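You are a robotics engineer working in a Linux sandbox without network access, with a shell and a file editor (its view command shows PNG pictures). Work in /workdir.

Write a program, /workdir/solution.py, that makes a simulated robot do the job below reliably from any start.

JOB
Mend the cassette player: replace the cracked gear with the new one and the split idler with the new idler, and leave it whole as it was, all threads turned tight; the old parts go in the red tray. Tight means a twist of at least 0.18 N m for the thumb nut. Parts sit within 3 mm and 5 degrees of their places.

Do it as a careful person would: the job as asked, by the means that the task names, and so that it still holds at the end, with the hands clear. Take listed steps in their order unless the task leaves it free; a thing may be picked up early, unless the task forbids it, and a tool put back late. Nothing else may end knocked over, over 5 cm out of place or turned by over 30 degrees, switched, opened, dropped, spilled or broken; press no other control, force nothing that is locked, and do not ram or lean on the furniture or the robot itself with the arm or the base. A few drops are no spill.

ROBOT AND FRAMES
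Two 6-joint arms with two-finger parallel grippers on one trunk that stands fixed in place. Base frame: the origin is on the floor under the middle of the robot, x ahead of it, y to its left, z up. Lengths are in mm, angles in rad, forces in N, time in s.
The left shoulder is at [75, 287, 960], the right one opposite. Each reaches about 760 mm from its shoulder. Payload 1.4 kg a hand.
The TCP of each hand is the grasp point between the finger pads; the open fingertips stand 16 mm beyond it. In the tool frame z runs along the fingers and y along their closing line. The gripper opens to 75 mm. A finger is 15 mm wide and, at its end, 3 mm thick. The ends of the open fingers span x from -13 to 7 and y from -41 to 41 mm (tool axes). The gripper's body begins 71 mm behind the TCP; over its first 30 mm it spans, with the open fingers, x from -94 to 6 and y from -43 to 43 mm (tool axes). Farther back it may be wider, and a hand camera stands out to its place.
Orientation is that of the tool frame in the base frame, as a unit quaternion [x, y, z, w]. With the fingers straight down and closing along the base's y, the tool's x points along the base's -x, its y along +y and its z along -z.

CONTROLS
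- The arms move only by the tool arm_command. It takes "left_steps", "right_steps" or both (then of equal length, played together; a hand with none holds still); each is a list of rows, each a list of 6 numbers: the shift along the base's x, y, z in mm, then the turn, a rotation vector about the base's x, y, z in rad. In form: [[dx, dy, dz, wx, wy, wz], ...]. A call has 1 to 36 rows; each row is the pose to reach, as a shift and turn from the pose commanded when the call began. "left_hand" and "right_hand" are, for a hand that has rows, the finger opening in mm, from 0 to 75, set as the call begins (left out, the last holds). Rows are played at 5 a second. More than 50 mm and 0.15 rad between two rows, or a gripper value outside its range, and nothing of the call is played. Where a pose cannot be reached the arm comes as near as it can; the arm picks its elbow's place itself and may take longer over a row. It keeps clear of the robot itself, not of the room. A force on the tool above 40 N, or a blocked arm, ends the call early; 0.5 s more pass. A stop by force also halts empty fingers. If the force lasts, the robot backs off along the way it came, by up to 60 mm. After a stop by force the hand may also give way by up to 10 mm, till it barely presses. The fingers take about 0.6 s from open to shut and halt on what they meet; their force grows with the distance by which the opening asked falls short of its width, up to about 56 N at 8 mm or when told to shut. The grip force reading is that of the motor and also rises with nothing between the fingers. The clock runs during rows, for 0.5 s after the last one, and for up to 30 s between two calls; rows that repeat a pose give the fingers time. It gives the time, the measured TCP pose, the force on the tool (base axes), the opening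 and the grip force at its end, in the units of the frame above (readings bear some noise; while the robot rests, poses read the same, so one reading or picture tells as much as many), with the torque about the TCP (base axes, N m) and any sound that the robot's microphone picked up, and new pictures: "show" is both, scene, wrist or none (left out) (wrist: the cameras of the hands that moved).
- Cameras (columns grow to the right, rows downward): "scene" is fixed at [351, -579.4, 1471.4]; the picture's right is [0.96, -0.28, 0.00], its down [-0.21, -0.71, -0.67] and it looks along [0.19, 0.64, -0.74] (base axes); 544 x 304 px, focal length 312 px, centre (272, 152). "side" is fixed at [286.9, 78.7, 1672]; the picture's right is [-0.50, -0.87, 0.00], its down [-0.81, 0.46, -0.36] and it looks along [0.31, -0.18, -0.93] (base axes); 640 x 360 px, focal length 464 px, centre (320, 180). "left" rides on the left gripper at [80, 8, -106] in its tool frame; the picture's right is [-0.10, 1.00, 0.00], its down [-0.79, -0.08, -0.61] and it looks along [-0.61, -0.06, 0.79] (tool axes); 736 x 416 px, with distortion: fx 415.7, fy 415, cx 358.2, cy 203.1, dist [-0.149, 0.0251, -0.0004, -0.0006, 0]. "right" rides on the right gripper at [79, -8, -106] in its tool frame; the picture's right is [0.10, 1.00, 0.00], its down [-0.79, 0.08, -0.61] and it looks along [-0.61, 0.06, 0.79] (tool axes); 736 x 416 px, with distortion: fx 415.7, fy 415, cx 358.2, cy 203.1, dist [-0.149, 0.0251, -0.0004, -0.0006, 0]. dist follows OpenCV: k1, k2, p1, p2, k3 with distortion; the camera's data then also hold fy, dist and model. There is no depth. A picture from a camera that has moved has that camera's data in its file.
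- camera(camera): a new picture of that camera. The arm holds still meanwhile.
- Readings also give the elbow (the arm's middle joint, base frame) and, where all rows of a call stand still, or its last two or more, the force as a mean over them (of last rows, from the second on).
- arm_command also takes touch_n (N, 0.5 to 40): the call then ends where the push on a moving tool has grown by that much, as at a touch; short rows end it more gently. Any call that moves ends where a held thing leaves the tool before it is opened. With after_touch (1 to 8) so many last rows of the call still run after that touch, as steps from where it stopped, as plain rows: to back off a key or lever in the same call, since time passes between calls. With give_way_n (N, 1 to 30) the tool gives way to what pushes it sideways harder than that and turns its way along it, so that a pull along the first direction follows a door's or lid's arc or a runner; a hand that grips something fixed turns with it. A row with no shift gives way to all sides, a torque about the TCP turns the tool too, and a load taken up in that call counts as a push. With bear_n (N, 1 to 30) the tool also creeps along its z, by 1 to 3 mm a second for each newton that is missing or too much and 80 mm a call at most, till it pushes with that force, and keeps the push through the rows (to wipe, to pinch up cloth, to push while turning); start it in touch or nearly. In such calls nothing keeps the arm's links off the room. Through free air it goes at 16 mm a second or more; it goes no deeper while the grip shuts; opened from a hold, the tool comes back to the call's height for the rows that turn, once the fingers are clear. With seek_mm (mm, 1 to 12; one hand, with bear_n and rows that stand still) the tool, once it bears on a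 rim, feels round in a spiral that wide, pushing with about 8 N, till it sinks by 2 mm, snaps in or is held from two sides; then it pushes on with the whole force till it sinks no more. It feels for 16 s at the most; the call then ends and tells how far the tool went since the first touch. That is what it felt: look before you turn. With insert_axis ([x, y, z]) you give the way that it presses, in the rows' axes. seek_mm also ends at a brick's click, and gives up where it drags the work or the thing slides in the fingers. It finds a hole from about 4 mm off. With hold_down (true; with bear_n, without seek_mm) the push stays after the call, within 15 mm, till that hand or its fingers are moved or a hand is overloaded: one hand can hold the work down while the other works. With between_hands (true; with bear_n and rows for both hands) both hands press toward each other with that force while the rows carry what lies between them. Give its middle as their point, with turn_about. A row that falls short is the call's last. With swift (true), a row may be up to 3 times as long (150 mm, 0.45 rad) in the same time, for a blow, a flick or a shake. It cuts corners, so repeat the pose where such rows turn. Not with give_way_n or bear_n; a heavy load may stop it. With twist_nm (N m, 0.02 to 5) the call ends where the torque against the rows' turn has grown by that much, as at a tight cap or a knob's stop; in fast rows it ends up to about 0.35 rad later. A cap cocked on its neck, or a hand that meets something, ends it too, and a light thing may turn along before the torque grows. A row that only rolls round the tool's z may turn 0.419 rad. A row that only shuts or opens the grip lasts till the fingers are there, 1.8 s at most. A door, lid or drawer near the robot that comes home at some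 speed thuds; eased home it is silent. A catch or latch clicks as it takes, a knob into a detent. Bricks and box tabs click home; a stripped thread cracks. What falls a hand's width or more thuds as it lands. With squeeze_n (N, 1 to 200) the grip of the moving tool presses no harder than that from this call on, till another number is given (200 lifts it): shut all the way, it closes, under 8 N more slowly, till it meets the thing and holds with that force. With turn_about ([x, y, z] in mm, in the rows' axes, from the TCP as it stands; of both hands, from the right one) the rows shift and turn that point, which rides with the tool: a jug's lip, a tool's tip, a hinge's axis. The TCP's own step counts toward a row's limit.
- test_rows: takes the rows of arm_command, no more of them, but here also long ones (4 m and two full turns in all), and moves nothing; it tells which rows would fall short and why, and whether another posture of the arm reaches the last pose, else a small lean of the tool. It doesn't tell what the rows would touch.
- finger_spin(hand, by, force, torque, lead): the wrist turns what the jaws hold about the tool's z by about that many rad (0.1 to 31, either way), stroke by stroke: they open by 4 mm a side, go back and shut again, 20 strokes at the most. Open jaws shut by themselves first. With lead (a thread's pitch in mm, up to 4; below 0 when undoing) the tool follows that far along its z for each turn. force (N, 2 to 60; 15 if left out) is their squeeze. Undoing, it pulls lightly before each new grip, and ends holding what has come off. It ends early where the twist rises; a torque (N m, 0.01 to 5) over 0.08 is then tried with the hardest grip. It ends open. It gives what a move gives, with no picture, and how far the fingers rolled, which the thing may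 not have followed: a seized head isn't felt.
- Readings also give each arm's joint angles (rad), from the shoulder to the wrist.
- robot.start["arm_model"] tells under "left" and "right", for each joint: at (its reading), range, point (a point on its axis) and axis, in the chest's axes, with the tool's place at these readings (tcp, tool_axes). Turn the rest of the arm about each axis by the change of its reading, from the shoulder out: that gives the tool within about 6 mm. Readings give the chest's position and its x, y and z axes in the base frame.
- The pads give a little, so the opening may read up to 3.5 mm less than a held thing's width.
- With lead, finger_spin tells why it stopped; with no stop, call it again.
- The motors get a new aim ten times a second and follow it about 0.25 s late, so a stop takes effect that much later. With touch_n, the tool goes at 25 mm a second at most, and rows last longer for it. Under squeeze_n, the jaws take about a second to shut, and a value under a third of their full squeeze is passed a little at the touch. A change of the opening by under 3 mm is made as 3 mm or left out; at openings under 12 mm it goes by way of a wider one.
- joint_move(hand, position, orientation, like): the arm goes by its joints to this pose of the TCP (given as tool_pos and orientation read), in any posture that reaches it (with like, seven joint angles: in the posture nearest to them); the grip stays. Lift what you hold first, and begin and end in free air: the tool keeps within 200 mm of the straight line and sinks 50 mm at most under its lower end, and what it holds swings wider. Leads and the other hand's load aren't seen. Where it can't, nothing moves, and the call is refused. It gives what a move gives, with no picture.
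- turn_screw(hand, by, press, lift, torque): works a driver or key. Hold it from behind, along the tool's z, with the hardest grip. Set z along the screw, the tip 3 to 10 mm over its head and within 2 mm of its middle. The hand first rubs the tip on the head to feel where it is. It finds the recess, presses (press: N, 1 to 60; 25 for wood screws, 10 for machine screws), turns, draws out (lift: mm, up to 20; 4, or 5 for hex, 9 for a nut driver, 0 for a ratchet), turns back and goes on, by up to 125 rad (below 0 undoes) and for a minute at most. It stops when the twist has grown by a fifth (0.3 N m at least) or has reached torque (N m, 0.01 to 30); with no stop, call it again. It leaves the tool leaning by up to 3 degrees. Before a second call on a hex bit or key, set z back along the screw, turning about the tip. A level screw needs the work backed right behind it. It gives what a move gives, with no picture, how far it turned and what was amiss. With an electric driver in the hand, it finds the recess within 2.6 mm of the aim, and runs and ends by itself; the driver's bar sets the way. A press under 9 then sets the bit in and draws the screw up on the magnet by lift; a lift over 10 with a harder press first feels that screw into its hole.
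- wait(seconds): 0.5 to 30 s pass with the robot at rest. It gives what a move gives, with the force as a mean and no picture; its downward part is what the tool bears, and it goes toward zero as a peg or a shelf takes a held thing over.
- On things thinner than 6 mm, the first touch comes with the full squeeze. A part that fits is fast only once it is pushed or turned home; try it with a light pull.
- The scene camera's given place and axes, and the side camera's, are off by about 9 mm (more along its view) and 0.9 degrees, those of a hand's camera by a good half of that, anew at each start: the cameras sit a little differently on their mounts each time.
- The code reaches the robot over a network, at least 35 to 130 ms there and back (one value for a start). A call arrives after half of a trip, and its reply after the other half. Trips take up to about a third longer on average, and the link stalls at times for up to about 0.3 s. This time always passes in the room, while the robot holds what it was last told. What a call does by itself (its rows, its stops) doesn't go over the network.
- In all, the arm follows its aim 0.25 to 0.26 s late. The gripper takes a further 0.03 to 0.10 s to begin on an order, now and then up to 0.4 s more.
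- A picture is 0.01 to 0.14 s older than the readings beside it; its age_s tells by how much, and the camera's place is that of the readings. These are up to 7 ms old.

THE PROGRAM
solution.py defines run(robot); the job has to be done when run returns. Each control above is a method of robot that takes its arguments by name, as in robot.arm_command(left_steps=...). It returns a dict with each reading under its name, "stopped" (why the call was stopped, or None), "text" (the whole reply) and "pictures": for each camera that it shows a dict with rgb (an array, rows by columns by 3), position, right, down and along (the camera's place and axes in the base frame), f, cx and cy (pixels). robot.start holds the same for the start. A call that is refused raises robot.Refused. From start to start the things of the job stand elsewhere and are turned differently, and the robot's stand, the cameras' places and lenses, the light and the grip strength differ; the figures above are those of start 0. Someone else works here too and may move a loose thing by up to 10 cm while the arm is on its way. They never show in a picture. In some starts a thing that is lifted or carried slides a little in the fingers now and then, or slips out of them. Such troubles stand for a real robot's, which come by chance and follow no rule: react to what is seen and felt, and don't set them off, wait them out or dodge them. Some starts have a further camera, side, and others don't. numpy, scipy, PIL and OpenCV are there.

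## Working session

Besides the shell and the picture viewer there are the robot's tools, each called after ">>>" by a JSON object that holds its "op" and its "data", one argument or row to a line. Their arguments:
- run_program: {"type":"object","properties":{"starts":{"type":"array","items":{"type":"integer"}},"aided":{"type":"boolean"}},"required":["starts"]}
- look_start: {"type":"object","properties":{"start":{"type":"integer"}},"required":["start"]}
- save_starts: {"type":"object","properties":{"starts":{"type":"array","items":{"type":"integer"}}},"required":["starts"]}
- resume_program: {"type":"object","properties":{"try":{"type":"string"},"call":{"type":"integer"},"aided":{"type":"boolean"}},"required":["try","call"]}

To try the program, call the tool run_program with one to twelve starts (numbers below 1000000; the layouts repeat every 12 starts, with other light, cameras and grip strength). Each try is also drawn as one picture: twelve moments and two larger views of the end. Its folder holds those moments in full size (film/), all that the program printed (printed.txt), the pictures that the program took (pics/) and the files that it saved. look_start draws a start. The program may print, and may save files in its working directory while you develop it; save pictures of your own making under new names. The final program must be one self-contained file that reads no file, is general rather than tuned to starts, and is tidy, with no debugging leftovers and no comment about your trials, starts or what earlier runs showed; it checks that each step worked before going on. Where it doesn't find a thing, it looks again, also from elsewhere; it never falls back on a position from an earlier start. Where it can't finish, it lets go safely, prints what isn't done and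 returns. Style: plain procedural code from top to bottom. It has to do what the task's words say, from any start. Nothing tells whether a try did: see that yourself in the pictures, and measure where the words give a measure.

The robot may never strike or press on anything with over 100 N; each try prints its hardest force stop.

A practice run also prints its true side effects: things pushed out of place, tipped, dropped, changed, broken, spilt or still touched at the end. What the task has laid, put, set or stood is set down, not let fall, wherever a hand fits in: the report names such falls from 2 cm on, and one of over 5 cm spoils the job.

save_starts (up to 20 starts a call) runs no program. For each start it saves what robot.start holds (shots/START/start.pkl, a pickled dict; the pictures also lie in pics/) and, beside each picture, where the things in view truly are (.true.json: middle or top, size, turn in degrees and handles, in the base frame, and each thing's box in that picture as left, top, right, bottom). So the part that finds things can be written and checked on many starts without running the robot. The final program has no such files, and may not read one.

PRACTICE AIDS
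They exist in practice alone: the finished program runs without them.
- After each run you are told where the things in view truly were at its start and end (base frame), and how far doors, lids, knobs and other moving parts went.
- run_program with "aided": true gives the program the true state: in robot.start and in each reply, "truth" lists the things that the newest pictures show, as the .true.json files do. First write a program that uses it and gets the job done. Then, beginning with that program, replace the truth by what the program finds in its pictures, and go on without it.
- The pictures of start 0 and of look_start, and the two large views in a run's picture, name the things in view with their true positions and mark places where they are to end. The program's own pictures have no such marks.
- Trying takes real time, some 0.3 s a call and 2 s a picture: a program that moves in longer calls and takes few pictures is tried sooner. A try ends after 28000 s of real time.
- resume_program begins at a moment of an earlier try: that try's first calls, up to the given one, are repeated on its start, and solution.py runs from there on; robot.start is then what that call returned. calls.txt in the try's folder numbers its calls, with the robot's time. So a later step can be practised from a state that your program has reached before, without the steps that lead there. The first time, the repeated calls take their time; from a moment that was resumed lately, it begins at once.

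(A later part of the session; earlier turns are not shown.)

>>> {"op": "run_program", "data": {
  "starts": [0,1,2,3,4,5,6,7,8,9,10,11],
  "aided": true
}}

```text
start 0: the program ran to its end; ended at 110 s after 69 calls; force stops 0; side effects: none; picture: runs/016_start0/film.png
truly, at the start (base frame, mm): cassette player middle [487.0, -31.0, 776.0], turned -109.0 degrees; gear middle [460.0, 215.0, 748.0], turned -90.0 degrees; idler middle [572.0, 236.0, 748.0], turned 14.0 degrees; reel wheel middle [484.0, -67.0, 782.0], turned -109.0 degrees; bridge bar middle [484.0, -67.0, 797.0], turned -109.0 degrees; thumb nut middle [505.0, -6.0, 808.0], turned -109.0 degrees; thumb nut middle [463.0, -129.0, 808.0], turned -109.0 degrees; cracked gear middle [471.0, -37.0, 777.0], turned -109.0 degrees; split idler middle [497.0, -93.0, 777.0], turned -109.0 degrees; deck scrap top [526.0, -260.0, 744.0], turned -93.0 degrees; red tray middle [526.0, -260.0, 752.0], turned -93.0 degrees; blue tray middle [525.0, 235.0, 746.0], turned -90.0 degrees
truly, at the end (base frame, mm): cassette player middle [427.0, -18.0, 776.0], turned -104.0 degrees; gear middle [460.0, 215.0, 748.0], turned -90.0 degrees; idler middle [572.0, 236.0, 748.0], turned 14.0 degrees; reel wheel middle [427.0, -54.0, 782.0], turned -104.0 degrees; bridge bar middle [427.0, -54.0, 797.0], turned -104.0 degrees; thumb nut middle [442.0, 9.0, 808.0], turned -104.0 degrees; thumb nut middle [412.0, -118.0, 808.0], turned -104.0 degrees; cracked gear middle [411.0, -26.0, 777.0], turned -104.0 degrees; split idler middle [442.0, -79.0, 777.0], turned -104.0 degrees; deck scrap top [526.0, -260.0, 744.0], turned -93.0 degrees; red tray middle [526.0, -260.0, 752.0], turned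 -93.0 degrees; blue tray middle [525.0, 235.0, 746.0], turned -90.0 degrees; orange t-shirt middle [641.0, 483.0, 781.0], its own corners (two of the hem, then the upper outer ends) [[640.0, 472.0, 783.0], [648.0, 476.0, 745.0], [660.0, 543.0, 745.0], [698.0, 440.0, 745.0]], the middle of its top edge [702.0, 488.0, 746.0], 17% lying open; teal tray middle [650.0, 490.0, 746.0], turned -90.0 degrees
mount 0.82 mount 0.80 0.66/1 0.81/5 0.74/2 0.77/1 0.73/2 0.71/2 [1.7 1.3 1.4 2.1 1.7 1.7 1.4]
fix [-0.7  0.3  0.2  0.  -0.6 -0.9] [ 4.3 -3.2 -4.5] [-0.6 -0.6 -0.2] [-1.3  0.   0.1] [ 0.4 -0.5 -0. ]
0.68/2 0.74/2 0.77/1 0.70/1 0.77/3 0.75/1 [0.9 1.2 1.1 1.6 1.2 2.1 0.7]
fix [0.4 0.7 0.5 2.  0.3 2.2] [14.3 13.2  0.2] [ 0.3 -0.2 -0.4] [-1.1  0.1 -0.1] [-0.1 -0.1 -0.1]
shift right 3.141592653589793 0.30000000000000004 2.4342951729251343 [-60.   20.    0.    0.    0.    5.7]
t89.3 tip [-33.5   0.5  50.9] z-axis [-17.1   0.1] yaw 180 q [0.53, 0.97, 1.08, 0.87, 1.37, -0.67] w 40.0 F [7.8, 4.5, 0.9] M [-0.1, 0.1, -0.01] lead [-1.5 -1.1 -3.5 -0.2  0.5  0.1]
t91.6 tip [-34.   -0.1  48.3] z-axis [-16.8   0.2] yaw -180 q [0.53, 0.97, 1.08, 0.86, 1.37, -0.67] w 21.1 F [1.3, 0.8, 0.2] M [-0.06, -0.01, -0.03] lead [-1.9 -0.9 -0.9 -0.   0.5  0.1]
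  q0.68 [-58.6  20.6  -0.8  -0.5  -0.1   5.5] slip [ 0.4  0.2 -0.2  0.2 -0.4  0. ] lead [-0.9 -0.  21.9  0.3 -0.   0.1]
  q0.68 [-27.3  13.3  -0.7  -0.5  -0.2   2.7] slip [-0.9  0.6 -0.3  0.6  1.   0.2] lead [-12.6   7.7  22.    0.9   0.9   1.5]
  q0.68 [-0.2  4.4 -0.4 -0.5 -0.3 -0.1] slip [-0.   1.3 -0.8  1.2  0.1  0.1] lead [-12.9  12.   22.1   2.1   1.    1.4]
t102.7 tip [-33.2   2.4  47.4] z-axis [-15.1   1.8] yaw -180 q [0.64, 0.8, 1.4, 0.73, 1.41, -0.66] w 21.3 F [-3.1, -1.8, -1.1] M [0.11, -0.06, -0.07] lead [-1.9  1.   2.2  0.   0.3  0.1]
t103.7 tip [-33.4   2.   47.6] z-axis [-15.1   1.8] yaw 180 q [0.64, 0.8, 1.39, 0.73, 1.41, -0.66] w 40.3 F [-3.4, -2.0, -0.9] M [-0.02, -0.09, 0.01] lead [-1.6  0.7  2.   0.   0.3  0.3]

start 1: the program ran to its end; ended at 115 s after 70 calls; force stops 0; side effects: none; picture: runs/016_start1/film.png
truly, at the start (base frame, mm): cassette player middle [538.0, -99.0, 776.0], turned -146.0 degrees; gear middle [410.0, 154.0, 748.0], turned -90.0 degrees; idler middle [533.0, 231.0, 748.0], turned -61.0 degrees; reel wheel middle [515.0, -127.0, 782.0], turned -146.0 degrees; bridge bar middle [515.0, -127.0, 797.0], turned -146.0 degrees; thumb nut middle [568.0, -90.0, 808.0], turned -146.0 degrees; thumb nut middle [461.0, -163.0, 808.0], turned -146.0 degrees; cracked gear middle [522.0, -95.0, 777.0], turned -146.0 degrees; split idler middle [509.0, -155.0, 777.0], turned -146.0 degrees; deck scrap top [471.0, -333.0, 744.0], turned -100.0 degrees; red tray middle [471.0, -333.0, 752.0], turned -100.0 degrees; blue tray middle [475.0, 174.0, 746.0], turned -90.0 degrees
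truly, at the end (base frame, mm): cassette player middle [447.0, -104.0, 776.0], turned -146.0 degrees; gear middle [410.0, 154.0, 748.0], turned -90.0 degrees; idler middle [533.0, 231.0, 748.0], turned -61.0 degrees; reel wheel middle [423.0, -131.0, 782.0], turned -146.0 degrees; bridge bar middle [423.0, -131.0, 797.0], turned -146.0 degrees; thumb nut middle [477.0, -95.0, 808.0], turned -146.0 degrees; thumb nut middle [369.0, -167.0, 808.0], turned -146.0 degrees; cracked gear middle [430.0, -100.0, 777.0], turned -146.0 degrees; split idler middle [417.0, -160.0, 777.0], turned -146.0 degrees; deck scrap top [471.0, -333.0, 744.0], turned -100.0 degrees; red tray middle [471.0, -333.0, 752.0], turned -100.0 degrees; blue tray middle [475.0, 174.0, 746.0], turned -90.0 degrees; orange t-shirt middle [591.0, 433.0, 781.0], its own corners (two of the hem, then the upper outer ends) [[590.0, 422.0, 783.0], [598.0, 426.0, 745.0], [610.0, 493.0, 745.0], [648.0, 390.0, 745.0]], the middle of its top edge [652.0, 438.0, 746.0], 17% lying open; teal tray middle [600.0, 440.0, 746.0], turned -90.0 degrees
mount 0.79 mount 0.82 0.78/1 0.75/5 0.72/2 0.80/2 0.72/2 0.73/2 [1.7 1.4 1.5 1.9 1.7 2.3 1.7]
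fix [-1.3  0.6  0.2  2.  -2.5 -0.7] [27.6  4.8 -4.3] [ 0.3 -0.8  0.3] [-1.4  0.2  0.1] [-0.1 -0.1 -0.1]
0.63/1 0.70/3 0.79/2 0.65/1 0.70/3 0.75/1 [1.5 2.4 2.  2.6 2.8 2.  2. ]
fix [-0.2 -0.2  2.1  1.7 -0.7  1. ] [24.3 18.   1.3] [ 0.8 -0.  -0.4] [-1.2 -0.  -0.1] [-0.1  0.  -0. ]
shift right 3.141592653589793 0.30000000000000004 2.4881327931310926 [-90.   0.   0.   0.   0.  -0.]
t92.1 tip [-33.5   0.8  52.9] z-axis [-16.8   0. ] yaw -180 q [0.4, 0.95, 1.1, 0.76, 1.55, -0.19] w 40.0 F [0.3, 0.9, 1.0] M [-0.04, 0.06, -0.02] lead [-0.6  0.9 -3.9  0.2  0.6 -0.2]
t94.5 tip [-33.4  -0.1  51.6] z-axis [-16.9  -0.3] yaw -180 q [0.4, 0.95, 1.1, 0.76, 1.55, -0.19] w 21.1 F [-3.0, -2.5, 0.3] M [0.06, -0.07, 0.0] lead [-0.3  0.6 -2.6  0.   0.3 -0.1]
  q0.73 [-83.8   1.1  -1.   -0.1   0.1  -0.1] slip [ 1.5  0.6 -1.   0.6 -1.6  0. ] lead [ 5.4  2.7 20.1  0.7 -1.3 -0.1]
  q0.72 [-63.7   0.7  -1.   -0.2  -0.2   1.1] slip [-4.3 -0.1  1.8 -0.2  4.3 -0. ] lead [-19.1   3.5  19.7   0.2   2.7   1. ]
  q0.73 [-13.2   1.1  -0.6  -0.2  -0.1   1.1] slip [ 0.9  0.7 -0.7  0.6 -0.9 -0.2] lead [-13.9   4.7  19.9   0.7   1.9   1.6]
  q0.74 [ 3.6  1.1 -0.8 -0.2  0.  -0. ] slip [ 1.1  0.4 -0.7  0.3 -1.  -0. ] lead [-10.4   5.8  19.6   1.    1.    1.5]
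t108.6 tip [-33.3   2.3  51. ] z-axis [-16.9   1.4] yaw -179 q [0.48, 0.61, 1.7, 0.49, 1.6, -0.11] w 21.1 F [3.2, 1.9, -1.6] M [0.02, 0.18, -0.03] lead [-1.2  1.7  2.1  0.3  0.2  0.3]
t109.6 tip [-33.    1.7  50.9] z-axis [-16.8   1.3] yaw -179 q [0.48, 0.61, 1.7, 0.49, 1.6, -0.11] w 40.3 F [1.3, 0.1, -1.0] M [-0.03, -0.03, -0.03] lead [-0.7  1.4  2.2  0.3  0.2  0.2]

start 2: the program ran to its end; ended at 112 s after 69 calls; force stops 0; side effects: none; picture: runs/016_start2/film.png
truly, at the start (base frame, mm): cassette player middle [473.0, -35.0, 776.0], turned -70.0 degrees; gear middle [460.0, 215.0, 748.0], turned -90.0 degrees; idler middle [572.0, 262.0, 748.0], turned 106.0 degrees; reel wheel middle [493.0, -65.0, 782.0], turned -70.0 degrees; bridge bar middle [493.0, -65.0, 797.0], turned -70.0 degrees; thumb nut middle [471.0, -4.0, 808.0], turned -70.0 degrees; thumb nut middle [516.0, -126.0, 808.0], turned -70.0 degrees; cracked gear middle [464.0, -50.0, 777.0], turned -70.0 degrees; split idler middle [519.0, -77.0, 777.0], turned -70.0 degrees; deck scrap top [531.0, -281.0, 744.0], turned -86.0 degrees; red tray middle [531.0, -281.0, 752.0], turned -86.0 degrees; blue tray middle [525.0, 235.0, 746.0], turned -90.0 degrees
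truly, at the end (base frame, mm): cassette player middle [451.0, -49.0, 776.0], turned -68.0 degrees; gear middle [460.0, 215.0, 748.0], turned -90.0 degrees; idler middle [572.0, 262.0, 748.0], turned 106.0 degrees; reel wheel middle [472.0, -78.0, 782.0], turned -68.0 degrees; bridge bar middle [472.0, -78.0, 797.0], turned -68.0 degrees; thumb nut middle [448.0, -18.0, 808.0], turned -68.0 degrees; thumb nut middle [496.0, -139.0, 808.0], turned -68.0 degrees; cracked gear middle [443.0, -64.0, 777.0], turned -68.0 degrees; split idler middle [499.0, -90.0, 777.0], turned -68.0 degrees; deck scrap top [531.0, -281.0, 744.0], turned -86.0 degrees; blue tray middle [525.0, 235.0, 746.0], turned -90.0 degrees; red tray middle [531.0, -281.0, 752.0], turned -86.0 degrees; orange t-shirt middle [641.0, 483.0, 781.0], its own corners (two of the hem, then the upper outer ends) [[640.0, 472.0, 783.0], [648.0, 476.0, 745.0], [660.0, 543.0, 745.0], [698.0, 440.0, 745.0]], the middle of its top edge [702.0, 488.0, 746.0], 17% lying open; teal tray middle [650.0, 490.0, 746.0], turned -90.0 degrees
mount 0.80 mount 0.83 0.68/6 0.81/6 0.79/2 0.74/2 0.67/1 0.70/2 [2.2 2.2 1.8 1.6 1.7 1.3 1.8]
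fix [ 1.8 -0.3  0.4  6.4 -0.6  3.2] [37.6 -6.6 -1.8] [-0.5  0.8  1.5] [-1.2  0.2  0.2] [ 0.3 -0.2  0.1]
0.68/4 0.70/2 0.73/2 0.69/1 0.72/3 0.67/1 [1.3 1.4 1.6 1.7 1.8 2.5 1.1]
fix [-2.8  0.9 -0.1 -1.5 -1.6  0.5] [5.1 5.4 1.3] [-0.2 -0.5  0.9] [-1.3  0.1 -0.1] [ 0.1 -0.  -0. ]
shift right 3.141592653589793 0.0 0.008342649119475395 [-20. -20.   0.   0.   0.  -0.]
t91.0 tip [-32.2   1.1  48.7] z-axis [0.2 0.2] yaw -180 q [0.68, 1.02, 0.97, 1.02, 1.58, -1.29] w 40.0 F [10.2, 8.3, -0.1] M [-0.07, 0.06, -0.05] lead [-1.2 -0.3  1.4  0.1  0.2  0. ]
t93.2 tip [-33.6  -0.2  50.5] z-axis [ 0.2 -0.2] yaw -180 q [0.68, 1.02, 0.96, 1.03, 1.58, -1.29] w 21.2 F [3.9, 2.9, 1.1] M [-0.26, 0.22, -0.1] lead [-0.6  0.   0.1  0.  -0.1  0.1]
  q0.73 [-17.3 -18.3  -0.2  -0.1  -0.4   0.1] slip [ 0.2  0.   0.   0.  -0.2  0. ] lead [ 1.5  1.  22.5  0.3 -0.5  0.1]
  q0.72 [-14.6 -17.8  -2.5  -0.9   1.2  -1. ] slip [-0.6 -2.2  0.9 -2.3  0.7  0.2] lead [-11.1 -14.5  17.8  -2.5   2.1  -0.8]
  q0.72 [ 4.  -2.  -1.6 -0.3  0.2 -1.2] slip [-0.2 -0.8  0.4 -0.8  0.2  0.1] lead [ -7.8 -17.2  18.9  -2.7   1.4  -1.9]
t104.1 tip [-35.4   2.4  47.5] z-axis [-2.7  2.2] yaw 180 q [0.68, 0.82, 1.34, 0.8, 1.55, -1.31] w 21.2 F [-2.8, -1.3, -1.1] M [-0.05, 0.36, -0.06] lead [-1.6 -2.2  3.8 -0.5  0.3 -0.1]
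t105.1 tip [-34.9   0.6  48. ] z-axis [-2.4  1.8] yaw -180 q [0.68, 0.82, 1.34, 0.81, 1.55, -1.31] w 40.2 F [-1.3, -0.8, -1.1] M [0.07, -0.07, 0.01] lead [-0.2 -1.2  3.5 -0.1  0.1 -0.3]

start 3: the program crashed; ended at 77 s after 47 calls; force stops 0; side effects: none; picture: runs/016_start3/film.png
truly, at the start (base frame, mm): cassette player middle [474.0, -36.0, 776.0], turned -75.0 degrees; gear middle [294.0, 203.0, 748.0], turned -85.0 degrees; idler middle [408.0, 216.0, 748.0], turned -136.0 degrees; reel wheel middle [492.0, -68.0, 782.0], turned -75.0 degrees; bridge bar middle [492.0, -68.0, 797.0], turned -75.0 degrees; thumb nut middle [475.0, -5.0, 808.0], turned -75.0 degrees; thumb nut middle [508.0, -131.0, 808.0], turned -75.0 degrees; cracked gear middle [464.0, -50.0, 777.0], turned -75.0 degrees; split idler middle [517.0, -83.0, 777.0], turned -75.0 degrees; deck scrap top [383.0, -267.0, 744.0], turned -93.0 degrees; blue tray middle [357.0, 228.0, 746.0], turned -85.0 degrees; red tray middle [383.0, -267.0, 752.0], turned -93.0 degrees
truly, at the end (base frame, mm): cassette player middle [474.0, -36.0, 776.0], turned -75.0 degrees; gear middle [294.0, 203.0, 748.0], turned -85.0 degrees; idler middle [408.0, 216.0, 748.0], turned -136.0 degrees; reel wheel middle [492.0, -68.0, 782.0], turned -75.0 degrees; bridge bar middle [492.0, -68.0, 797.0], turned -75.0 degrees; thumb nut middle [475.0, -5.0, 808.0], turned -75.0 degrees; thumb nut middle [508.0, -131.0, 808.0], turned -75.0 degrees; cracked gear middle [464.0, -50.0, 777.0], turned -75.0 degrees; split idler middle [517.0, -83.0, 777.0], turned -75.0 degrees; deck scrap top [383.0, -267.0, 744.0], turned -93.0 degrees; red tray middle [383.0, -267.0, 752.0],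 turned -93.0 degrees; blue tray middle [357.0, 228.0, 746.0], turned -85.0 degrees; orange t-shirt middle [491.0, 483.0, 781.0], its own corners (two of the hem, then the upper outer ends) [[490.0, 472.0, 783.0], [498.0, 476.0, 745.0], [510.0, 543.0, 745.0], [548.0, 441.0, 745.0]], the middle of its top edge [552.0, 488.0, 746.0], 17% lying open; teal tray middle [500.0, 490.0, 746.0], turned -90.0 degrees; yellow tub middle [510.0, -542.0, 762.0], turned -90.0 degrees
mount 0.84 mount 0.83 0.66/2 0.83/2 0.79/1 0.75/1 0.69/2 0.72/2 [1.5 2.  1.1 2.1 1.1 1.5 1.4]
fix [ 0.3  0.6  0.4 -0.7  0.7  0.3] [ 5.6 -3.2 -0.8] [-0.3 -0.7  0.2] [-0.8  0.2 -0. ] [ 0.1 -0.1 -0. ]
0.69/3 0.73/2 0.72/3 0.71/1 0.75/3 0.74/1 [1.3 1.1 1.2 2.2 1.6 2.4 0.8]
fix [ 0.1  1.5 -0.8 -3.   1.9  0.5] [-10.9 -13.6   1.7] [-0.7 -0.7  0.2] [-1.3  0.1 -0.1] [ 0.1 -0.3 -0. ]
Traceback (most recent call last):
  File "solution.py", line 775, in run
    map_table(job)
    ~~~~~~~~~^^^^^
  File "solution.py", line 634, in map_table
    known = np.min([box_distance(job.player, BODY, clutter) - 50] + [box_distance(t.pose, t.box, clutter) - 35 for t in job.trays.values()], 0)
                                                                                  ^^^^^^
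AttributeError: 'NoneType' object has no attribute 'pose'

start 4: the program ran to its end; ended at 77 s after 47 calls; force stops 0; side effects: none; picture: runs/016_start4/film.png
truly, at the start (base frame, mm): cassette player middle [485.0, -110.0, 776.0], turned -93.0 degrees; gear middle [499.0, 153.0, 748.0], turned -86.0 degrees; idler middle [545.0, 233.0, 748.0], turned 56.0 degrees; reel wheel middle [492.0, -146.0, 782.0], turned -93.0 degrees; bridge bar middle [492.0, -146.0, 797.0], turned -93.0 degrees; thumb nut middle [496.0, -81.0, 808.0], turned -93.0 degrees; thumb nut middle [488.0, -211.0, 808.0], turned -93.0 degrees; cracked gear middle [472.0, -121.0, 777.0], turned -93.0 degrees; split idler middle [511.0, -168.0, 777.0], turned -93.0 degrees; deck scrap top [572.0, -328.0, 744.0], turned -86.0 degrees; red tray middle [572.0, -328.0, 752.0], turned -86.0 degrees; blue tray middle [563.0, 177.0, 746.0], turned -86.0 degrees
truly, at the end (base frame, mm): cassette player middle [485.0, -110.0, 776.0], turned -93.0 degrees; gear middle [499.0, 153.0, 748.0], turned -86.0 degrees; idler middle [545.0, 233.0, 748.0], turned 56.0 degrees; reel wheel middle [492.0, -146.0, 782.0], turned -93.0 degrees; bridge bar middle [492.0, -146.0, 797.0], turned -93.0 degrees; thumb nut middle [496.0, -81.0, 808.0], turned -93.0 degrees; thumb nut middle [488.0, -211.0, 808.0], turned -93.0 degrees; cracked gear middle [472.0, -121.0, 777.0], turned -93.0 degrees; split idler middle [511.0, -168.0, 777.0], turned -93.0 degrees; deck scrap top [572.0, -328.0, 744.0], turned -86.0 degrees; red tray middle [572.0, -328.0, 752.0], turned -86.0 degrees; blue tray middle [563.0, 177.0, 746.0], turned -86.0 degrees
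mount 0.73 mount 0.84 0.66/4 0.84/5 0.78/2 0.72/1 0.68/2 0.65/2 [1.6 1.9 1.8 1.8 1.  2.3 1.7]
fix [-0.5  0.5  0.8  2.8 -1.   0.1] [31.8 11.  -0.7] [ 0.3 -0.6  0.7] [-1.2  0.3  0.2] [ 0.1 -0.3 -0. ]
0.67/0 0.69/1 0.71/1 0.67/0 0.71/3 0.68/2 [1.  1.2 1.1 2.2 1.  2.4 1.1]
fix [-0.8  0.3  1.2  2.3 -0.9  1.6] [21.  22.5 -0.9] [ 0.6 -0.1 -0.1] [-1.2 -0.  -0.1] [ 0.4  0.3 -0.1]

start 5: the program ran to its end; ended at 110 s after 68 calls; force stops 0; side effects: none; picture: runs/016_start5/film.png
truly, at the start (base frame, mm): cassette player middle [474.0, -84.0, 776.0], turned -98.0 degrees; gear middle [412.0, 168.0, 748.0], turned -100.0 degrees; idler middle [470.0, 125.0, 748.0], turned -23.0 degrees; reel wheel middle [478.0, -120.0, 782.0], turned -98.0 degrees; bridge bar middle [478.0, -120.0, 797.0], turned -98.0 degrees; thumb nut middle [487.0, -56.0, 808.0], turned -98.0 degrees; thumb nut middle [469.0, -184.0, 808.0], turned -98.0 degrees; cracked gear middle [460.0, -93.0, 777.0], turned -98.0 degrees; split idler middle [495.0, -143.0, 777.0], turned -98.0 degrees; deck scrap top [544.0, -317.0, 744.0], turned -96.0 degrees; red tray middle [544.0, -317.0, 752.0], turned -96.0 degrees; blue tray middle [480.0, 177.0, 746.0], turned -100.0 degrees
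truly, at the end (base frame, mm): cassette player middle [456.0, -90.0, 776.0], turned -98.0 degrees; gear middle [412.0, 168.0, 748.0], turned -100.0 degrees; idler middle [470.0, 125.0, 748.0], turned -23.0 degrees; reel wheel middle [460.0, -126.0, 782.0], turned -98.0 degrees; bridge bar middle [460.0, -126.0, 797.0], turned -98.0 degrees; thumb nut middle [469.0, -62.0, 808.0], turned -98.0 degrees; thumb nut middle [451.0, -190.0, 808.0], turned -98.0 degrees; cracked gear middle [442.0, -99.0, 777.0], turned -98.0 degrees; split idler middle [478.0, -149.0, 777.0], turned -98.0 degrees; deck scrap top [544.0, -317.0, 744.0], turned -96.0 degrees; blue tray middle [480.0, 177.0, 746.0], turned -100.0 degrees; red tray middle [544.0, -317.0, 752.0], turned -96.0 degrees; orange t-shirt middle [641.0, 433.0, 781.0], its own corners (two of the hem, then the upper outer ends) [[640.0, 422.0, 783.0], [648.0, 426.0, 745.0], [660.0, 493.0, 745.0], [698.0, 390.0, 745.0]], the middle of its top edge [702.0, 438.0, 746.0], 17% lying open; teal tray middle [650.0, 440.0, 746.0], turned -90.0 degrees
mount 0.81 mount 0.85 0.64/5 0.83/4 0.77/2 0.74/1 0.70/2 0.68/1 [0.9 1.7 1.3 2.1 0.9 1.7 1.6]
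fix [ 2.2  0.4  0.8  1.  -0.3  3.4] [ 28.7 -19.2  -2.1] [-0.  -0.6  1.4] [-1.2  0.3 -0. ] [ 0.3 -0.3  0.1]
0.70/6 0.75/1 0.75/2 0.69/1 0.76/3 0.73/1 [1.3 1.6 1.2 1.3 1.1 1.9 0.9]
fix [-2.5  0.2  1.1 -0.7  1.9 -3.4] [ -4.2 -16.7  -2.1] [ 0.4 -0.7  0.9] [-0.9  0.2 -0.2] [0.2 0.1 0.1]
shift right 3.141592653589793 0.0 0.0905962318399607 [-20. -10.   0.   0.   0.  -0.]
t90.2 tip [-33.1   0.3  52.9] z-axis [-0.4  0.4] yaw -180 q [0.55, 1.02, 0.97, 1.12, 1.57, -0.95] w 40.0 F [-1.8, -0.3, 1.0] M [-0.04, 0.11, -0.03] lead [-0.3  0.9 -1.5 -0.2  0.1  0.2]
t92.6 tip [-33.1   0.   52.8] z-axis [-0.2  0.2] yaw -180 q [0.55, 1.03, 0.96, 1.13, 1.57, -0.95] w 21.2 F [0.9, 0.2, 1.7] M [-0.01, 0.05, -0.03] lead [-0.4  1.  -1.1 -0.1 -0.2  0.2]
  q0.71 [-18.4 -10.6  -1.6  -0.   -0.2  -0.1] slip [ 0.5  0.3 -0.2  0.3 -0.4  0. ] lead [ 1.1  1.4 21.6  0.3 -0.8  0.2]
  q0.69 [-17.4 -10.7  -2.4  -0.1   0.6  -0.2] slip [-2.2 -2.3  1.2 -2.2  2.1  0. ] lead [-15.5  -7.8  20.2  -1.7   2.2  -0. ]
  q0.68 [-0.1 -3.  -1.4  0.  -0.2 -0.3] slip [-0.7 -0.8  0.4 -0.9  0.8  0.1] lead [-16.5 -10.7  21.1  -2.5   2.3  -0.2]
t103.5 tip [-34.2   1.7  51.6] z-axis [-3.6  2.6] yaw -180 q [0.56, 0.86, 1.27, 0.92, 1.55, -0.94] w 21.3 F [-1.5, -1.5, -1.4] M [0.09, 0.03, -0.01] lead [-1.5 -0.6  2.4 -0.3  0.2 -0. ]
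t104.4 tip [-33.2   0.8  52.6] z-axis [-3.4  2.3] yaw -180 q [0.56, 0.86, 1.27, 0.93, 1.55, -0.94] w 40.3 F [-2.2, -1.5, -0.4] M [0.03, -0.05, 0.02] lead [-0.6  0.3  1.4 -0.2 -0.2 -0. ]

start 6: the program ran to its end; ended at 113 s after 74 calls; force stops 0; side effects: none; picture: runs/016_start6/film.png
truly, at the start (base frame, mm): cassette player middle [524.0, 75.0, 776.0], turned -53.0 degrees; gear middle [460.0, 315.0, 748.0], turned -90.0 degrees; idler middle [470.0, 384.0, 748.0], turned 94.0 degrees; reel wheel middle [552.0, 53.0, 782.0], turned -53.0 degrees; bridge bar middle [552.0, 53.0, 797.0], turned -53.0 degrees; thumb nut middle [513.0, 105.0, 808.0], turned -53.0 degrees; thumb nut middle [591.0, 0.0, 808.0], turned -53.0 degrees; cracked gear middle [520.0, 59.0, 777.0], turned -53.0 degrees; split idler middle [581.0, 48.0, 777.0], turned -53.0 degrees; deck scrap top [534.0, -183.0, 744.0], turned -85.0 degrees; red tray middle [534.0, -183.0, 752.0], turned -85.0 degrees; blue tray middle [525.0, 335.0, 746.0], turned -90.0 degrees
truly, at the end (base frame, mm): cassette player middle [412.0, 37.0, 776.0], turned -87.0 degrees; gear middle [460.0, 315.0, 748.0], turned -90.0 degrees; idler middle [470.0, 384.0, 748.0], turned 94.0 degrees; reel wheel middle [422.0, 2.0, 782.0], turned -87.0 degrees; bridge bar middle [422.0, 2.0, 797.0], turned -87.0 degrees; thumb nut middle [419.0, 67.0, 808.0], turned -87.0 degrees; thumb nut middle [426.0, -63.0, 808.0], turned -87.0 degrees; cracked gear middle [399.0, 25.0, 777.0], turned -87.0 degrees; split idler middle [444.0, -17.0, 777.0], turned -87.0 degrees; deck scrap top [534.0, -183.0, 744.0], turned -85.0 degrees; blue tray middle [525.0, 335.0, 746.0], turned -90.0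 degrees; red tray middle [534.0, -183.0, 752.0], turned -85.0 degrees; yellow tub middle [660.0, -442.0, 762.0], turned -90.0 degrees
mount 0.82 mount 0.81 0.71/4 0.76/4 0.83/2 0.70/2 0.67/2 0.71/2 [2.  1.9 1.4 1.5 1.5 1.8 1.8]
fix [0.7 0.9 0.3 0.3 0.3 1.3] [11.8 -4.9  1.3] [ 0.  -0.5  0.5] [-1.1  0.1 -0.6] [ 0.1 -0.3  0. ]
0.70/5 0.73/3 0.76/3 0.73/2 0.75/4 0.72/2 [1.3 1.5 1.3 2.  1.4 2.7 1.2]
fix [-1.6  0.8  0.4 -0.1 -0.4 -2.5] [  6.3 -10.9  -2.2] [-0.  -0.9  0.4] [-1.   0.3 -0.1] [-0.1 -0.4  0.1]
shift left 0 0.30000000000000004 2.4758877885243082 [-130.   -60.     0.     0.     0.   -34.2]
t87.6 tip [-33.2  -1.4  50.3] z-axis [16.8  0. ] yaw -0 q [0.43, 1.02, 0.99, 0.88, 1.43, -0.45] w 40.0 F [-12.0, 5.5, -0.7] M [-0.07, -0.08, -0.08] lead [ 0.4  1.2 -2.8  0.   0.1  0.1]
t89.9 tip [-34.3  -0.1  49.7] z-axis [16.8 -0. ] yaw 0 q [0.43, 1.01, 1.0, 0.87, 1.43, -0.45] w 21.3 F [-0.5, 0.3, 0.2] M [-0.09, -0.02, -0.02] lead [ 0.2  0.8 -2.2  0.3  0.2 -0. ]
  q0.66 [-130.4  -60.4   -1.1    0.2    0.1  -34.3] slip [ 0.5 -0.2  0.3 -0.2 -0.5  0. ] lead [ 0.6 -0.1 20.4  0.1 -0.3 -0. ]
  q0.67 [-107.7  -49.1   -1.     0.2   -0.   -26.9] slip [-1.9 -0.  -0.8 -0.2  2.3  0.9] lead [-15.5  -6.   20.5  -0.1   1.9  -2.5]
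  q0.67 [-65.3 -29.6  -1.    0.2  -0.1 -15.3] slip [-0.3 -1.   0.4 -0.9  0.1 -0.5] lead [-14.9  -5.4  20.4  -0.6   1.9  -1.6]
  q0.66 [-23.3 -12.7  -0.6   0.2  -0.3  -5. ] slip [ 0.1 -1.   0.4 -0.9 -0.2 -0.2] lead [-14.6  -7.2  20.5  -1.1   1.7  -1.1]
  q0.67 [ 0.6 -3.8 -0.8  0.2 -0.4 -0.3] slip [ 0.1 -1.1  0.6 -1.1 -0.1 -0.1] lead [-14.  -10.9  20.2  -2.    1.7  -1.5]
t107.0 tip [-35.3   2.3  49.4] z-axis [14.7  2.3] yaw -1 q [0.64, 0.73, 1.51, 0.71, 1.39, -0.84] w 21.3 F [5.3, -1.8, -1.9] M [0.05, 0.08, 0.04] lead [-2.  -0.6  1.8 -0.   0.3 -0.2]
t107.9 tip [-35.    1.7  49.4] z-axis [14.6  2.3] yaw -1 q [0.64, 0.73, 1.51, 0.71, 1.39, -0.84] w 40.3 F [-1.4, 1.3, -0.1] M [-0.02, -0.08, -0.04] lead [-1.5 -0.3  1.8 -0.1  0.2 -0.1]

start 7: the program ran to its end; ended at 116 s after 71 calls; force stops 0; side effects: none; picture: runs/016_start7/film.png
truly, at the start (base frame, mm): cassette player middle [487.0, 50.0, 776.0], turned -96.0 degrees; gear middle [410.0, 265.0, 748.0], turned -90.0 degrees; idler middle [491.0, 288.0, 748.0], turned -20.0 degrees; reel wheel middle [492.0, 14.0, 782.0], turned -96.0 degrees; bridge bar middle [492.0, 14.0, 797.0], turned -96.0 degrees; thumb nut middle [499.0, 79.0, 808.0], turned -96.0 degrees; thumb nut middle [485.0, -51.0, 808.0], turned -96.0 degrees; cracked gear middle [473.0, 40.0, 777.0], turned -96.0 degrees; split idler middle [510.0, -9.0, 777.0], turned -96.0 degrees; deck scrap top [496.0, -219.0, 744.0], turned -95.0 degrees; blue tray middle [475.0, 285.0, 746.0], turned -90.0 degrees; red tray middle [496.0, -219.0, 752.0], turned -95.0 degrees
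truly, at the end (base frame, mm): cassette player middle [435.0, 16.0, 776.0], turned -96.0 degrees; gear middle [410.0, 265.0, 748.0], turned -90.0 degrees; idler middle [491.0, 288.0, 748.0], turned -20.0 degrees; reel wheel middle [440.0, -20.0, 782.0], turned -96.0 degrees; bridge bar middle [440.0, -19.0, 797.0], turned -96.0 degrees; thumb nut middle [447.0, 45.0, 808.0], turned -96.0 degrees; thumb nut middle [433.0, -84.0, 808.0], turned -96.0 degrees; cracked gear middle [421.0, 7.0, 777.0], turned -96.0 degrees; split idler middle [458.0, -42.0, 777.0], turned -96.0 degrees; deck scrap top [496.0, -219.0, 744.0], turned -95.0 degrees; blue tray middle [475.0, 285.0, 746.0], turned -90.0 degrees; red tray middle [496.0, -219.0, 752.0], turned -95.0 degrees; orange t-shirt middle [591.0, 533.0, 781.0], its own corners (two of the hem, then the upper outer ends) [[590.0, 522.0, 783.0], [598.0, 526.0, 745.0], [610.0, 593.0, 745.0], [648.0, 490.0, 745.0]], the middle of its top edge [652.0, 538.0, 746.0], 17% lying open; yellow tub middle [610.0, -492.0, 762.0], turned -90.0 degrees; teal tray middle [600.0, 540.0, 746.0], turned -90.0 degrees
mount 0.81 mount 0.79 0.68/5 0.81/5 0.74/1 0.73/3 0.68/4 0.71/2 [2.3 1.9 0.8 2.4 2.  2.2 2.1]
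fix [1.8 1.1 0.  0.9 3.  2.6] [14.6  3.  -1.2] [ 0.3 -1.   1. ] [-1.3  0.3 -0.5] [ 0.2 -0.5  0.1]
0.67/1 0.69/2 0.76/2 0.70/1 0.74/4 0.70/2 [1.5 1.5 0.9 2.2 1.4 2.2 0.8]
fix [-1.9  1.2  0.7  1.4  1.1  1.7] [  4.8 -10.    0.4] [-0.1 -1.   0.5] [-1.   0.1 -0.1] [-0.1  0.1 -0.1]
shift left 0 0.20000000000000004 1.603976331539834 [-50. -40.   0.   0.   0.  -0.]
t91.6 tip [-33.6  -1.4  47.1] z-axis [11.2 -0.2] yaw -0 q [0.54, 1.02, 0.98, 1.02, 1.36, -1.17] w 40.0 F [1.3, -0.1, 0.4] M [0.03, 0.04, -0.02] lead [ 0.6 -0.6  0.4  0.   0.   0.2]
t94.0 tip [-33.8  -0.   47.7] z-axis [11.2 -0. ] yaw -0 q [0.54, 1.02, 0.98, 1.02, 1.36, -1.17] w 21.4 F [3.8, -1.8, 0.9] M [0.08, 0.11, 0.03] lead [-0.3 -0.3 -0.6  0.   0.2  0.2]
  q0.63 [-48.2 -40.2  -0.9  -0.1  -0.2  -0.1] slip [ 0.2 -0.1  0.  -0.1 -0.2  0. ] lead [ 1.2 -1.2 22.3 -0.3 -0.2  0.2]
  q0.62 [-30.7 -29.2  -1.5  -0.   -0.1  -0.7] slip [-2.2 -2.7  1.5 -2.7  1.8 -0.3] lead [-16.1 -18.4  21.7  -2.9   1.9  -1. ]
  q0.66 [-4.6 -8.2 -1.8  0.2 -0.3 -0.4] slip [-0.4 -1.7  0.9 -1.8  0.5 -0.1] lead [-20.8 -26.4  21.5  -4.4   2.3  -1.6]
  q0.66 [ 3.  -0.7 -1.9  0.4 -0.2 -0.3] slip [ 0.3 -0.3  0.1 -0.4 -0.3  0. ] lead [-17.6 -27.3  21.5  -4.6   2.1  -1.8]
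t108.9 tip [-38.1   2.4  46.3] z-axis [5.9 1.8] yaw 0 q [0.69, 0.92, 1.16, 0.93, 1.46, -1.01] w 21.4 F [-6.4, 4.1, -0.4] M [0.06, 0.04, 0.06] lead [-2.7 -3.4  2.9 -0.2  0.2 -0.2]
t109.9 tip [-36.6   1.2  46.9] z-axis [5.9 1.8] yaw 0 q [0.7, 0.92, 1.16, 0.94, 1.46, -1.01] w 40.3 F [0.5, -0.9, 0.1] M [0.0, -0.07, 0.0] lead [-1.3 -2.1  2.3 -0.2  0.2 -0.2]

start 8: the program ran to its end; ended at 117 s after 73 calls; force stops 0; side effects: none; picture: runs/016_start8/film.png
truly, at the start (base frame, mm): cassette player middle [491.0, 78.0, 776.0], turned -66.0 degrees; gear middle [360.0, 315.0, 748.0], turned -90.0 degrees; idler middle [396.0, 384.0, 748.0], turned -34.0 degrees; reel wheel middle [513.0, 50.0, 782.0], turned -66.0 degrees; bridge bar middle [513.0, 50.0, 797.0], turned -66.0 degrees; thumb nut middle [486.0, 109.0, 808.0], turned -66.0 degrees; thumb nut middle [540.0, -9.0, 808.0], turned -66.0 degrees; cracked gear middle [483.0, 63.0, 777.0], turned -66.0 degrees; split idler middle [540.0, 40.0, 777.0], turned -66.0 degrees; deck scrap top [422.0, -157.0, 744.0], turned -84.0 degrees; red tray middle [422.0, -157.0, 752.0], turned -84.0 degrees; blue tray middle [425.0, 335.0, 746.0], turned -90.0 degrees
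truly, at the end (base frame, mm): cassette player middle [345.0, 71.0, 776.0], turned -66.0 degrees; gear middle [360.0, 315.0, 748.0], turned -90.0 degrees; idler middle [396.0, 384.0, 748.0], turned -34.0 degrees; reel wheel middle [368.0, 43.0, 782.0], turned -65.0 degrees; bridge bar middle [368.0, 43.0, 797.0], turned -66.0 degrees; thumb nut middle [341.0, 102.0, 808.0], turned -66.0 degrees; thumb nut middle [395.0, -16.0, 808.0], turned -66.0 degrees; cracked gear middle [338.0, 55.0, 777.0], turned -65.0 degrees; split idler middle [395.0, 32.0, 777.0], turned -66.0 degrees; deck scrap top [422.0, -157.0, 744.0], turned -84.0 degrees; blue tray middle [425.0, 335.0, 746.0], turned -90.0 degrees; red tray middle [422.0, -157.0, 752.0], turned -84.0 degrees; yellow tub middle [560.0, -442.0, 762.0], turned -90.0 degrees; orange t-shirt middle [541.0, 583.0, 781.0], its own corners (two of the hem, then the upper outer ends) [[540.0, 573.0, 783.0], [547.0, 576.0, 745.0], [560.0, 643.0, 745.0], [598.0, 541.0, 745.0]], the middle of its top edge [602.0, 588.0, 746.0], 17% lying open; teal tray middle [550.0, 590.0, 746.0], turned -90.0 degrees
mount 0.83 mount 0.83 0.71/4 0.78/2 0.77/1 0.72/3 0.71/3 0.69/2 [2.6 2.  0.7 1.8 2.1 2.  1.4]
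fix [-0.2  0.7  0.8  0.1  3.6 -0.1] [ 5.5 21.3 -0.6] [-0.2 -1.   0.2] [-0.9  0.1 -0.6] [ 0.2  0.  -0. ]
0.69/2 0.75/3 0.77/2 0.74/1 0.75/3 0.72/2 [1.5 1.3 0.9 1.3 0.9 2.4 1. ]
fix [ 0.3  0.8  0.4  2.1  1.  -1.7] [12.2 10.9 -0.6] [-0.3 -0.5 -0.4] [-1.   0.3 -0. ] [ 0.  -0.2  0. ]
shift left 0 0.1 0.9645241470725516 [-130.  -10.    0.    0.    0.   -0.]
t90.3 tip [-33.5  -1.3  52. ] z-axis [ 5.2 -0.1] yaw -0 q [0.5, 1.04, 0.93, 1.05, 1.5, -0.61] w 40.2 F [-0.2, 1.5, 0.9] M [-0.03, 0.07, -0.04] lead [ 1.3  0.8 -1.9 -0.  -0.4  0. ]
t92.8 tip [-32.8   0.   49.3] z-axis [5.6 0.2] yaw -0 q [0.5, 1.04, 0.94, 1.04, 1.5, -0.61] w 21.4 F [-0.5, 1.0, 0.8] M [-0.04, -0.02, 0.0] lead [-0.3  0.5  0.1  0.2 -0.1 -0.1]
  q0.68 [-129.4  -11.1   -1.2   -0.2   -0.    -0.2] slip [ 0.5 -0.2  0.2 -0.2 -0.5 -0. ] lead [ 0.8 -0.7 22.5 -0.1 -0.8 -0.1]
  q0.10 [-112.4   -7.1   -5.3    0.7    4.    -1.2] slip [11.8 -2.   3.2 -0.6 -2.   0. ] lead [-12.5  -2.8  21.9   0.1   1.3  -1.2]
  q0.10 [-67.7  -1.8  -5.8   0.8   4.2  -0.3] slip [ 0.2 -0.1  0.4  0.  -0.   0. ] lead [-12.5  -0.8  22.    0.2   1.4  -0.8]
  q0.09 [-22.5  -1.   -6.3   0.5   4.1  -0.1] slip [ 1.1 -0.1  0.6 -0.1 -0.1 -0.1] lead [-11.4  -0.7  21.8  -0.1   1.2  -0.8]
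  q0.10 [ 3.3 -1.7 -5.8  0.1  3.6  0. ] slip [-0.  -0.1 -0.   0.   0.   0. ] lead [-8.6 -2.  21.9 -0.6  0.8 -0.7]
t110.5 tip [-39.   -7.1  45.1] z-axis [ 3.8 -1.7] yaw 0 q [0.71, 0.57, 1.78, 0.65, 1.54, -0.4] w 21.4 F [-4.0, 3.7, -0.8] M [0.07, 0.0, 0.08] lead [-2.6 -1.   2.8  0.1  0.2 -0.2]
t111.5 tip [-38.8  -7.7  45.3] z-axis [ 3.8 -1.7] yaw 0 q [0.71, 0.57, 1.78, 0.65, 1.54, -0.4] w 40.2 F [-0.5, 1.3, -1.3] M [-0.02, -0.14, -0.02] lead [-2.1 -0.6  2.6  0.1  0.2 -0.2]

start 9: the program ran to its end; ended at 114 s after 71 calls; force stops 0; side effects: none; picture: runs/016_start9/film.png
truly, at the start (base frame, mm): cassette player middle [514.0, -93.0, 776.0], turned -106.0 degrees; gear middle [510.0, 165.0, 748.0], turned -90.0 degrees; idler middle [529.0, 235.0, 748.0], turned 130.0 degrees; reel wheel middle [513.0, -129.0, 782.0], turned -106.0 degrees; bridge bar middle [513.0, -129.0, 797.0], turned -106.0 degrees; thumb nut middle [530.0, -66.0, 808.0], turned -106.0 degrees; thumb nut middle [495.0, -191.0, 808.0], turned -106.0 degrees; cracked gear middle [498.0, -100.0, 777.0], turned -106.0 degrees; split idler middle [527.0, -154.0, 777.0], turned -106.0 degrees; deck scrap top [604.0, -331.0, 744.0], turned -79.0 degrees; blue tray middle [575.0, 185.0, 746.0], turned -90.0 degrees; red tray middle [604.0, -331.0, 752.0], turned -79.0 degrees
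truly, at the end (base frame, mm): cassette player middle [454.0, -129.0, 776.0], turned -88.0 degrees; gear middle [510.0, 165.0, 748.0], turned -90.0 degrees; idler middle [529.0, 235.0, 748.0], turned 130.0 degrees; reel wheel middle [464.0, -164.0, 782.0], turned -88.0 degrees; bridge bar middle [464.0, -163.0, 797.0], turned -88.0 degrees; thumb nut middle [461.0, -99.0, 808.0], turned -88.0 degrees; thumb nut middle [467.0, -228.0, 808.0], turned -88.0 degrees; cracked gear middle [441.0, -141.0, 777.0], turned -88.0 degrees; split idler middle [485.0, -183.0, 777.0], turned -88.0 degrees; deck scrap top [604.0, -331.0, 744.0], turned -79.0 degrees; red tray middle [604.0, -331.0, 752.0], turned -79.0 degrees; blue tray middle [575.0, 185.0, 746.0], turned -90.0 degrees; orange t-shirt middle [691.0, 433.0, 781.0], its own corners (two of the hem, then the upper outer ends) [[690.0, 422.0, 783.0], [698.0, 426.0, 745.0], [710.0, 492.0, 745.0], [748.0, 390.0, 745.0]], the middle of its top edge [752.0, 438.0, 746.0], 17% lying open; teal tray middle [700.0, 440.0, 746.0], turned -90.0 degrees
mount 0.81 mount 0.72 0.68/3 0.82/3 0.78/5 0.75/2 0.72/1 0.67/1 [1.5 1.6 1.8 1.7 1.2 1.  1.4]
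fix [ 1.6  2.1 -1.  -3.9 -0.9  1.8] [ -0.9 -30.6   1. ] [ 0.3 -1.3  0.4] [-1.  -0.   0.1] [0.5 0.1 0.1]
0.69/2 0.71/4 0.76/2 0.68/2 0.73/3 0.69/2 [1.  1.2 2.  1.5 1.9 2.3 1.2]
fix [-1.3  1.2 -0.   1.8  0.8 -1.8] [ -0.  -17.7  -1.6] [ 0.7 -0.7  0.4] [-1.1 -0.   0. ] [ 0.1 -0.   0.1]
shift right 3.141592653589793 0.4 3.2088778615140123 [-50.  -40.    0.    0.    0.   17.1]
t93.3 tip [-33.3  -0.4  48.9] z-axis [-22.2  -0.2] yaw 180 q [0.36, 1.0, 1.05, 0.94, 1.24, -0.94] w 40.0 F [-3.4, -1.7, 0.3] M [0.0, -0.02, -0.03] lead [-0.5 -0.1 -2.   0.1  0.2 -0.1]
t95.9 tip [-33.2  -0.2  48.7] z-axis [-22.2  -0.1] yaw -180 q [0.36, 1.0, 1.05, 0.94, 1.25, -0.94] w 21.5 F [-3.6, -2.2, -0.6] M [0.05, -0.22, -0.06] lead [-1.1 -0.1 -1.6  0.1  0.2 -0. ]
  q0.67 [-48.6 -40.7   1.   -0.3  -0.5  17. ] slip [ 0.3  0.1 -0.1  0.1 -0.2  0.1] lead [-1.1  0.5 22.   0.3 -0.1 -0. ]
  q0.67 [-19.9 -21.2   1.4  -0.3  -0.7   5.3] slip [-1.8 -0.9  0.4 -1.   1.6 -0.3] lead [-7.7 -8.2 22.8 -0.7  1.4  0.2]
  q0.68 [-0.  -1.7  1.3 -0.2 -0.8 -0.7] slip [ 0.3  0.2 -0.2  0.  -0.2  0.2] lead [-7.6 -9.8 22.4 -0.8  1.  -0.4]
t106.8 tip [-34.6   1.4  48.7] z-axis [-23.1   1.3] yaw -179 q [0.32, 0.77, 1.48, 0.85, 1.18, -1.31] w 21.5 F [-1.1, 0.4, -0.1] M [0.06, 0.05, -0.02] lead [-1.3 -1.5  1.5 -0.1  0.4 -0.1]
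t108.2 tip [-34.4   1.5  49. ] z-axis [-23.1   1.3] yaw -179 q [0.32, 0.77, 1.47, 0.85, 1.18, -1.31] w 40.3 F [-0.9, -0.5, -0.6] M [0.04, -0.05, -0.02] lead [-1.4 -1.3  1.2 -0.1  0.4 -0.1]

start 10: the program ran to its end; ended at 76 s after 47 calls; force stops 0; side effects: none; picture: runs/016_start10/film.png
truly, at the start (base frame, mm): cassette player middle [461.0, -96.0, 776.0], turned -94.0 degrees; gear middle [457.0, 150.0, 748.0], turned -88.0 degrees; idler middle [558.0, 154.0, 748.0], turned -137.0 degrees; reel wheel middle [468.0, -131.0, 782.0], turned -94.0 degrees; bridge bar middle [468.0, -131.0, 797.0], turned -94.0 degrees; thumb nut middle [472.0, -66.0, 808.0], turned -94.0 degrees; thumb nut middle [463.0, -196.0, 808.0], turned -94.0 degrees; cracked gear middle [447.0, -106.0, 777.0], turned -94.0 degrees; split idler middle [487.0, -153.0, 777.0], turned -94.0 degrees; deck scrap top [526.0, -333.0, 744.0], turned -93.0 degrees; blue tray middle [521.0, 173.0, 746.0], turned -88.0 degrees; red tray middle [526.0, -333.0, 752.0], turned -93.0 degrees
truly, at the end (base frame, mm): cassette player middle [461.0, -96.0, 776.0], turned -94.0 degrees; gear middle [457.0, 150.0, 748.0], turned -88.0 degrees; idler middle [558.0, 154.0, 748.0], turned -137.0 degrees; reel wheel middle [468.0, -131.0, 782.0], turned -94.0 degrees; bridge bar middle [468.0, -131.0, 797.0], turned -94.0 degrees; thumb nut middle [472.0, -66.0, 808.0], turned -94.0 degrees; thumb nut middle [463.0, -196.0, 808.0], turned -94.0 degrees; cracked gear middle [447.0, -106.0, 777.0], turned -94.0 degrees; split idler middle [487.0, -153.0, 777.0], turned -94.0 degrees; deck scrap top [526.0, -333.0, 744.0], turned -93.0 degrees; red tray middle [526.0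, -333.0, 752.0], turned -93.0 degrees; blue tray middle [521.0, 173.0, 746.0], turned -88.0 degrees; orange t-shirt middle [641.0, 433.0, 781.0], its own corners (two of the hem, then the upper outer ends) [[640.0, 422.0, 783.0], [648.0, 426.0, 745.0], [660.0, 493.0, 745.0], [698.0, 390.0, 745.0]], the middle of its top edge [702.0, 438.0, 746.0], 17% lying open; teal tray middle [650.0, 440.0, 746.0], turned -90.0 degrees
mount 0.73 mount 0.84 0.67/2 0.85/3 0.79/1 0.75/1 0.74/2 0.73/1 [1.1 1.  0.6 1.3 1.4 1.9 1.3]
fix [-1.5  0.7  0.5  0.1  3.  -2.2] [ 1.1 28.  -3.5] [-0.6 -0.9 -0.4] [-1.   0.   0.2] [ 0.2 -0.3 -0.1]
0.69/4 0.73/3 0.75/2 0.68/1 0.76/3 0.69/2 [1.4 1.4 1.5 2.  1.4 2.1 0.9]
fix [ 1.9  1.5 -0.1  1.9  1.7  1.6] [23.1 24.9  1.5] [-0.4 -0.7 -1.1] [-1.2  0.2 -0.1] [-0.1 -0.  -0.1]

start 11: the program ran to its end; ended at 78 s after 47 calls; force stops 0; side effects: none; picture: runs/016_start11/film.png
truly, at the start (base frame, mm): cassette player middle [464.0, -104.0, 776.0], turned -88.0 degrees; gear middle [410.0, 160.0, 748.0], turned -96.0 degrees; idler middle [529.0, 191.0, 748.0], turned 59.0 degrees; reel wheel middle [474.0, -138.0, 782.0], turned -88.0 degrees; bridge bar middle [474.0, -138.0, 797.0], turned -88.0 degrees; thumb nut middle [471.0, -73.0, 808.0], turned -88.0 degrees; thumb nut middle [477.0, -203.0, 808.0], turned -88.0 degrees; cracked gear middle [451.0, -115.0, 777.0], turned -88.0 degrees; split idler middle [495.0, -158.0, 777.0], turned -88.0 degrees; deck scrap top [475.0, -325.0, 744.0], turned -90.0 degrees; red tray middle [475.0, -325.0, 752.0], turned -90.0 degrees; blue tray middle [476.0, 174.0, 746.0], turned -96.0 degrees
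truly, at the end (base frame, mm): cassette player middle [464.0, -104.0, 776.0], turned -88.0 degrees; gear middle [410.0, 160.0, 748.0], turned -96.0 degrees; idler middle [529.0, 191.0, 748.0], turned 59.0 degrees; reel wheel middle [474.0, -138.0, 782.0], turned -88.0 degrees; bridge bar middle [474.0, -138.0, 797.0], turned -88.0 degrees; thumb nut middle [471.0, -73.0, 808.0], turned -88.0 degrees; thumb nut middle [477.0, -203.0, 808.0], turned -88.0 degrees; cracked gear middle [451.0, -115.0, 777.0], turned -88.0 degrees; split idler middle [495.0, -158.0, 777.0], turned -88.0 degrees; deck scrap top [475.0, -325.0, 744.0], turned -90.0 degrees; red tray middle [475.0, -325.0, 752.0], turned -90.0 degrees; blue tray middle [476.0, 174.0, 746.0], turned -96.0 degrees; orange t-shirt middle [591.0, 433.0, 781.0], its own corners (two of the hem, then the upper outer ends) [[590.0, 422.0, 783.0], [598.0, 426.0, 745.0], [610.0, 493.0, 745.0], [648.0, 390.0, 745.0]], the middle of its top edge [652.0, 438.0, 746.0], 17% lying open; teal tray middle [600.0, 440.0, 746.0], turned -90.0 degrees
mount 0.83 mount 0.83 0.69/8 0.84/4 0.78/1 0.74/1 0.71/2 0.69/2 [1.5 1.4 1.1 1.9 1.2 2.1 1.3]
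fix [ 1.2 -0.2  0.9  3.4  1.   2. ] [28.2  6.3 -3. ] [-0.1 -0.2  1.2] [-1.3  0.2  0.3] [ 0.3 -0.2  0.1]
0.69/6 0.68/3 0.72/2 0.69/1 0.69/3 0.66/2 [1.5 1.6 2.  2.5 1.6 2.9 0.9]
fix [-2.3  0.4  2.  -1.8 -3.2  0.7] [21.1 18.2 -2.9] [ 0.4 -1.6  0.4] [-1.3  0.1 -0.2] [-0.1 -0.3 -0. ]
```

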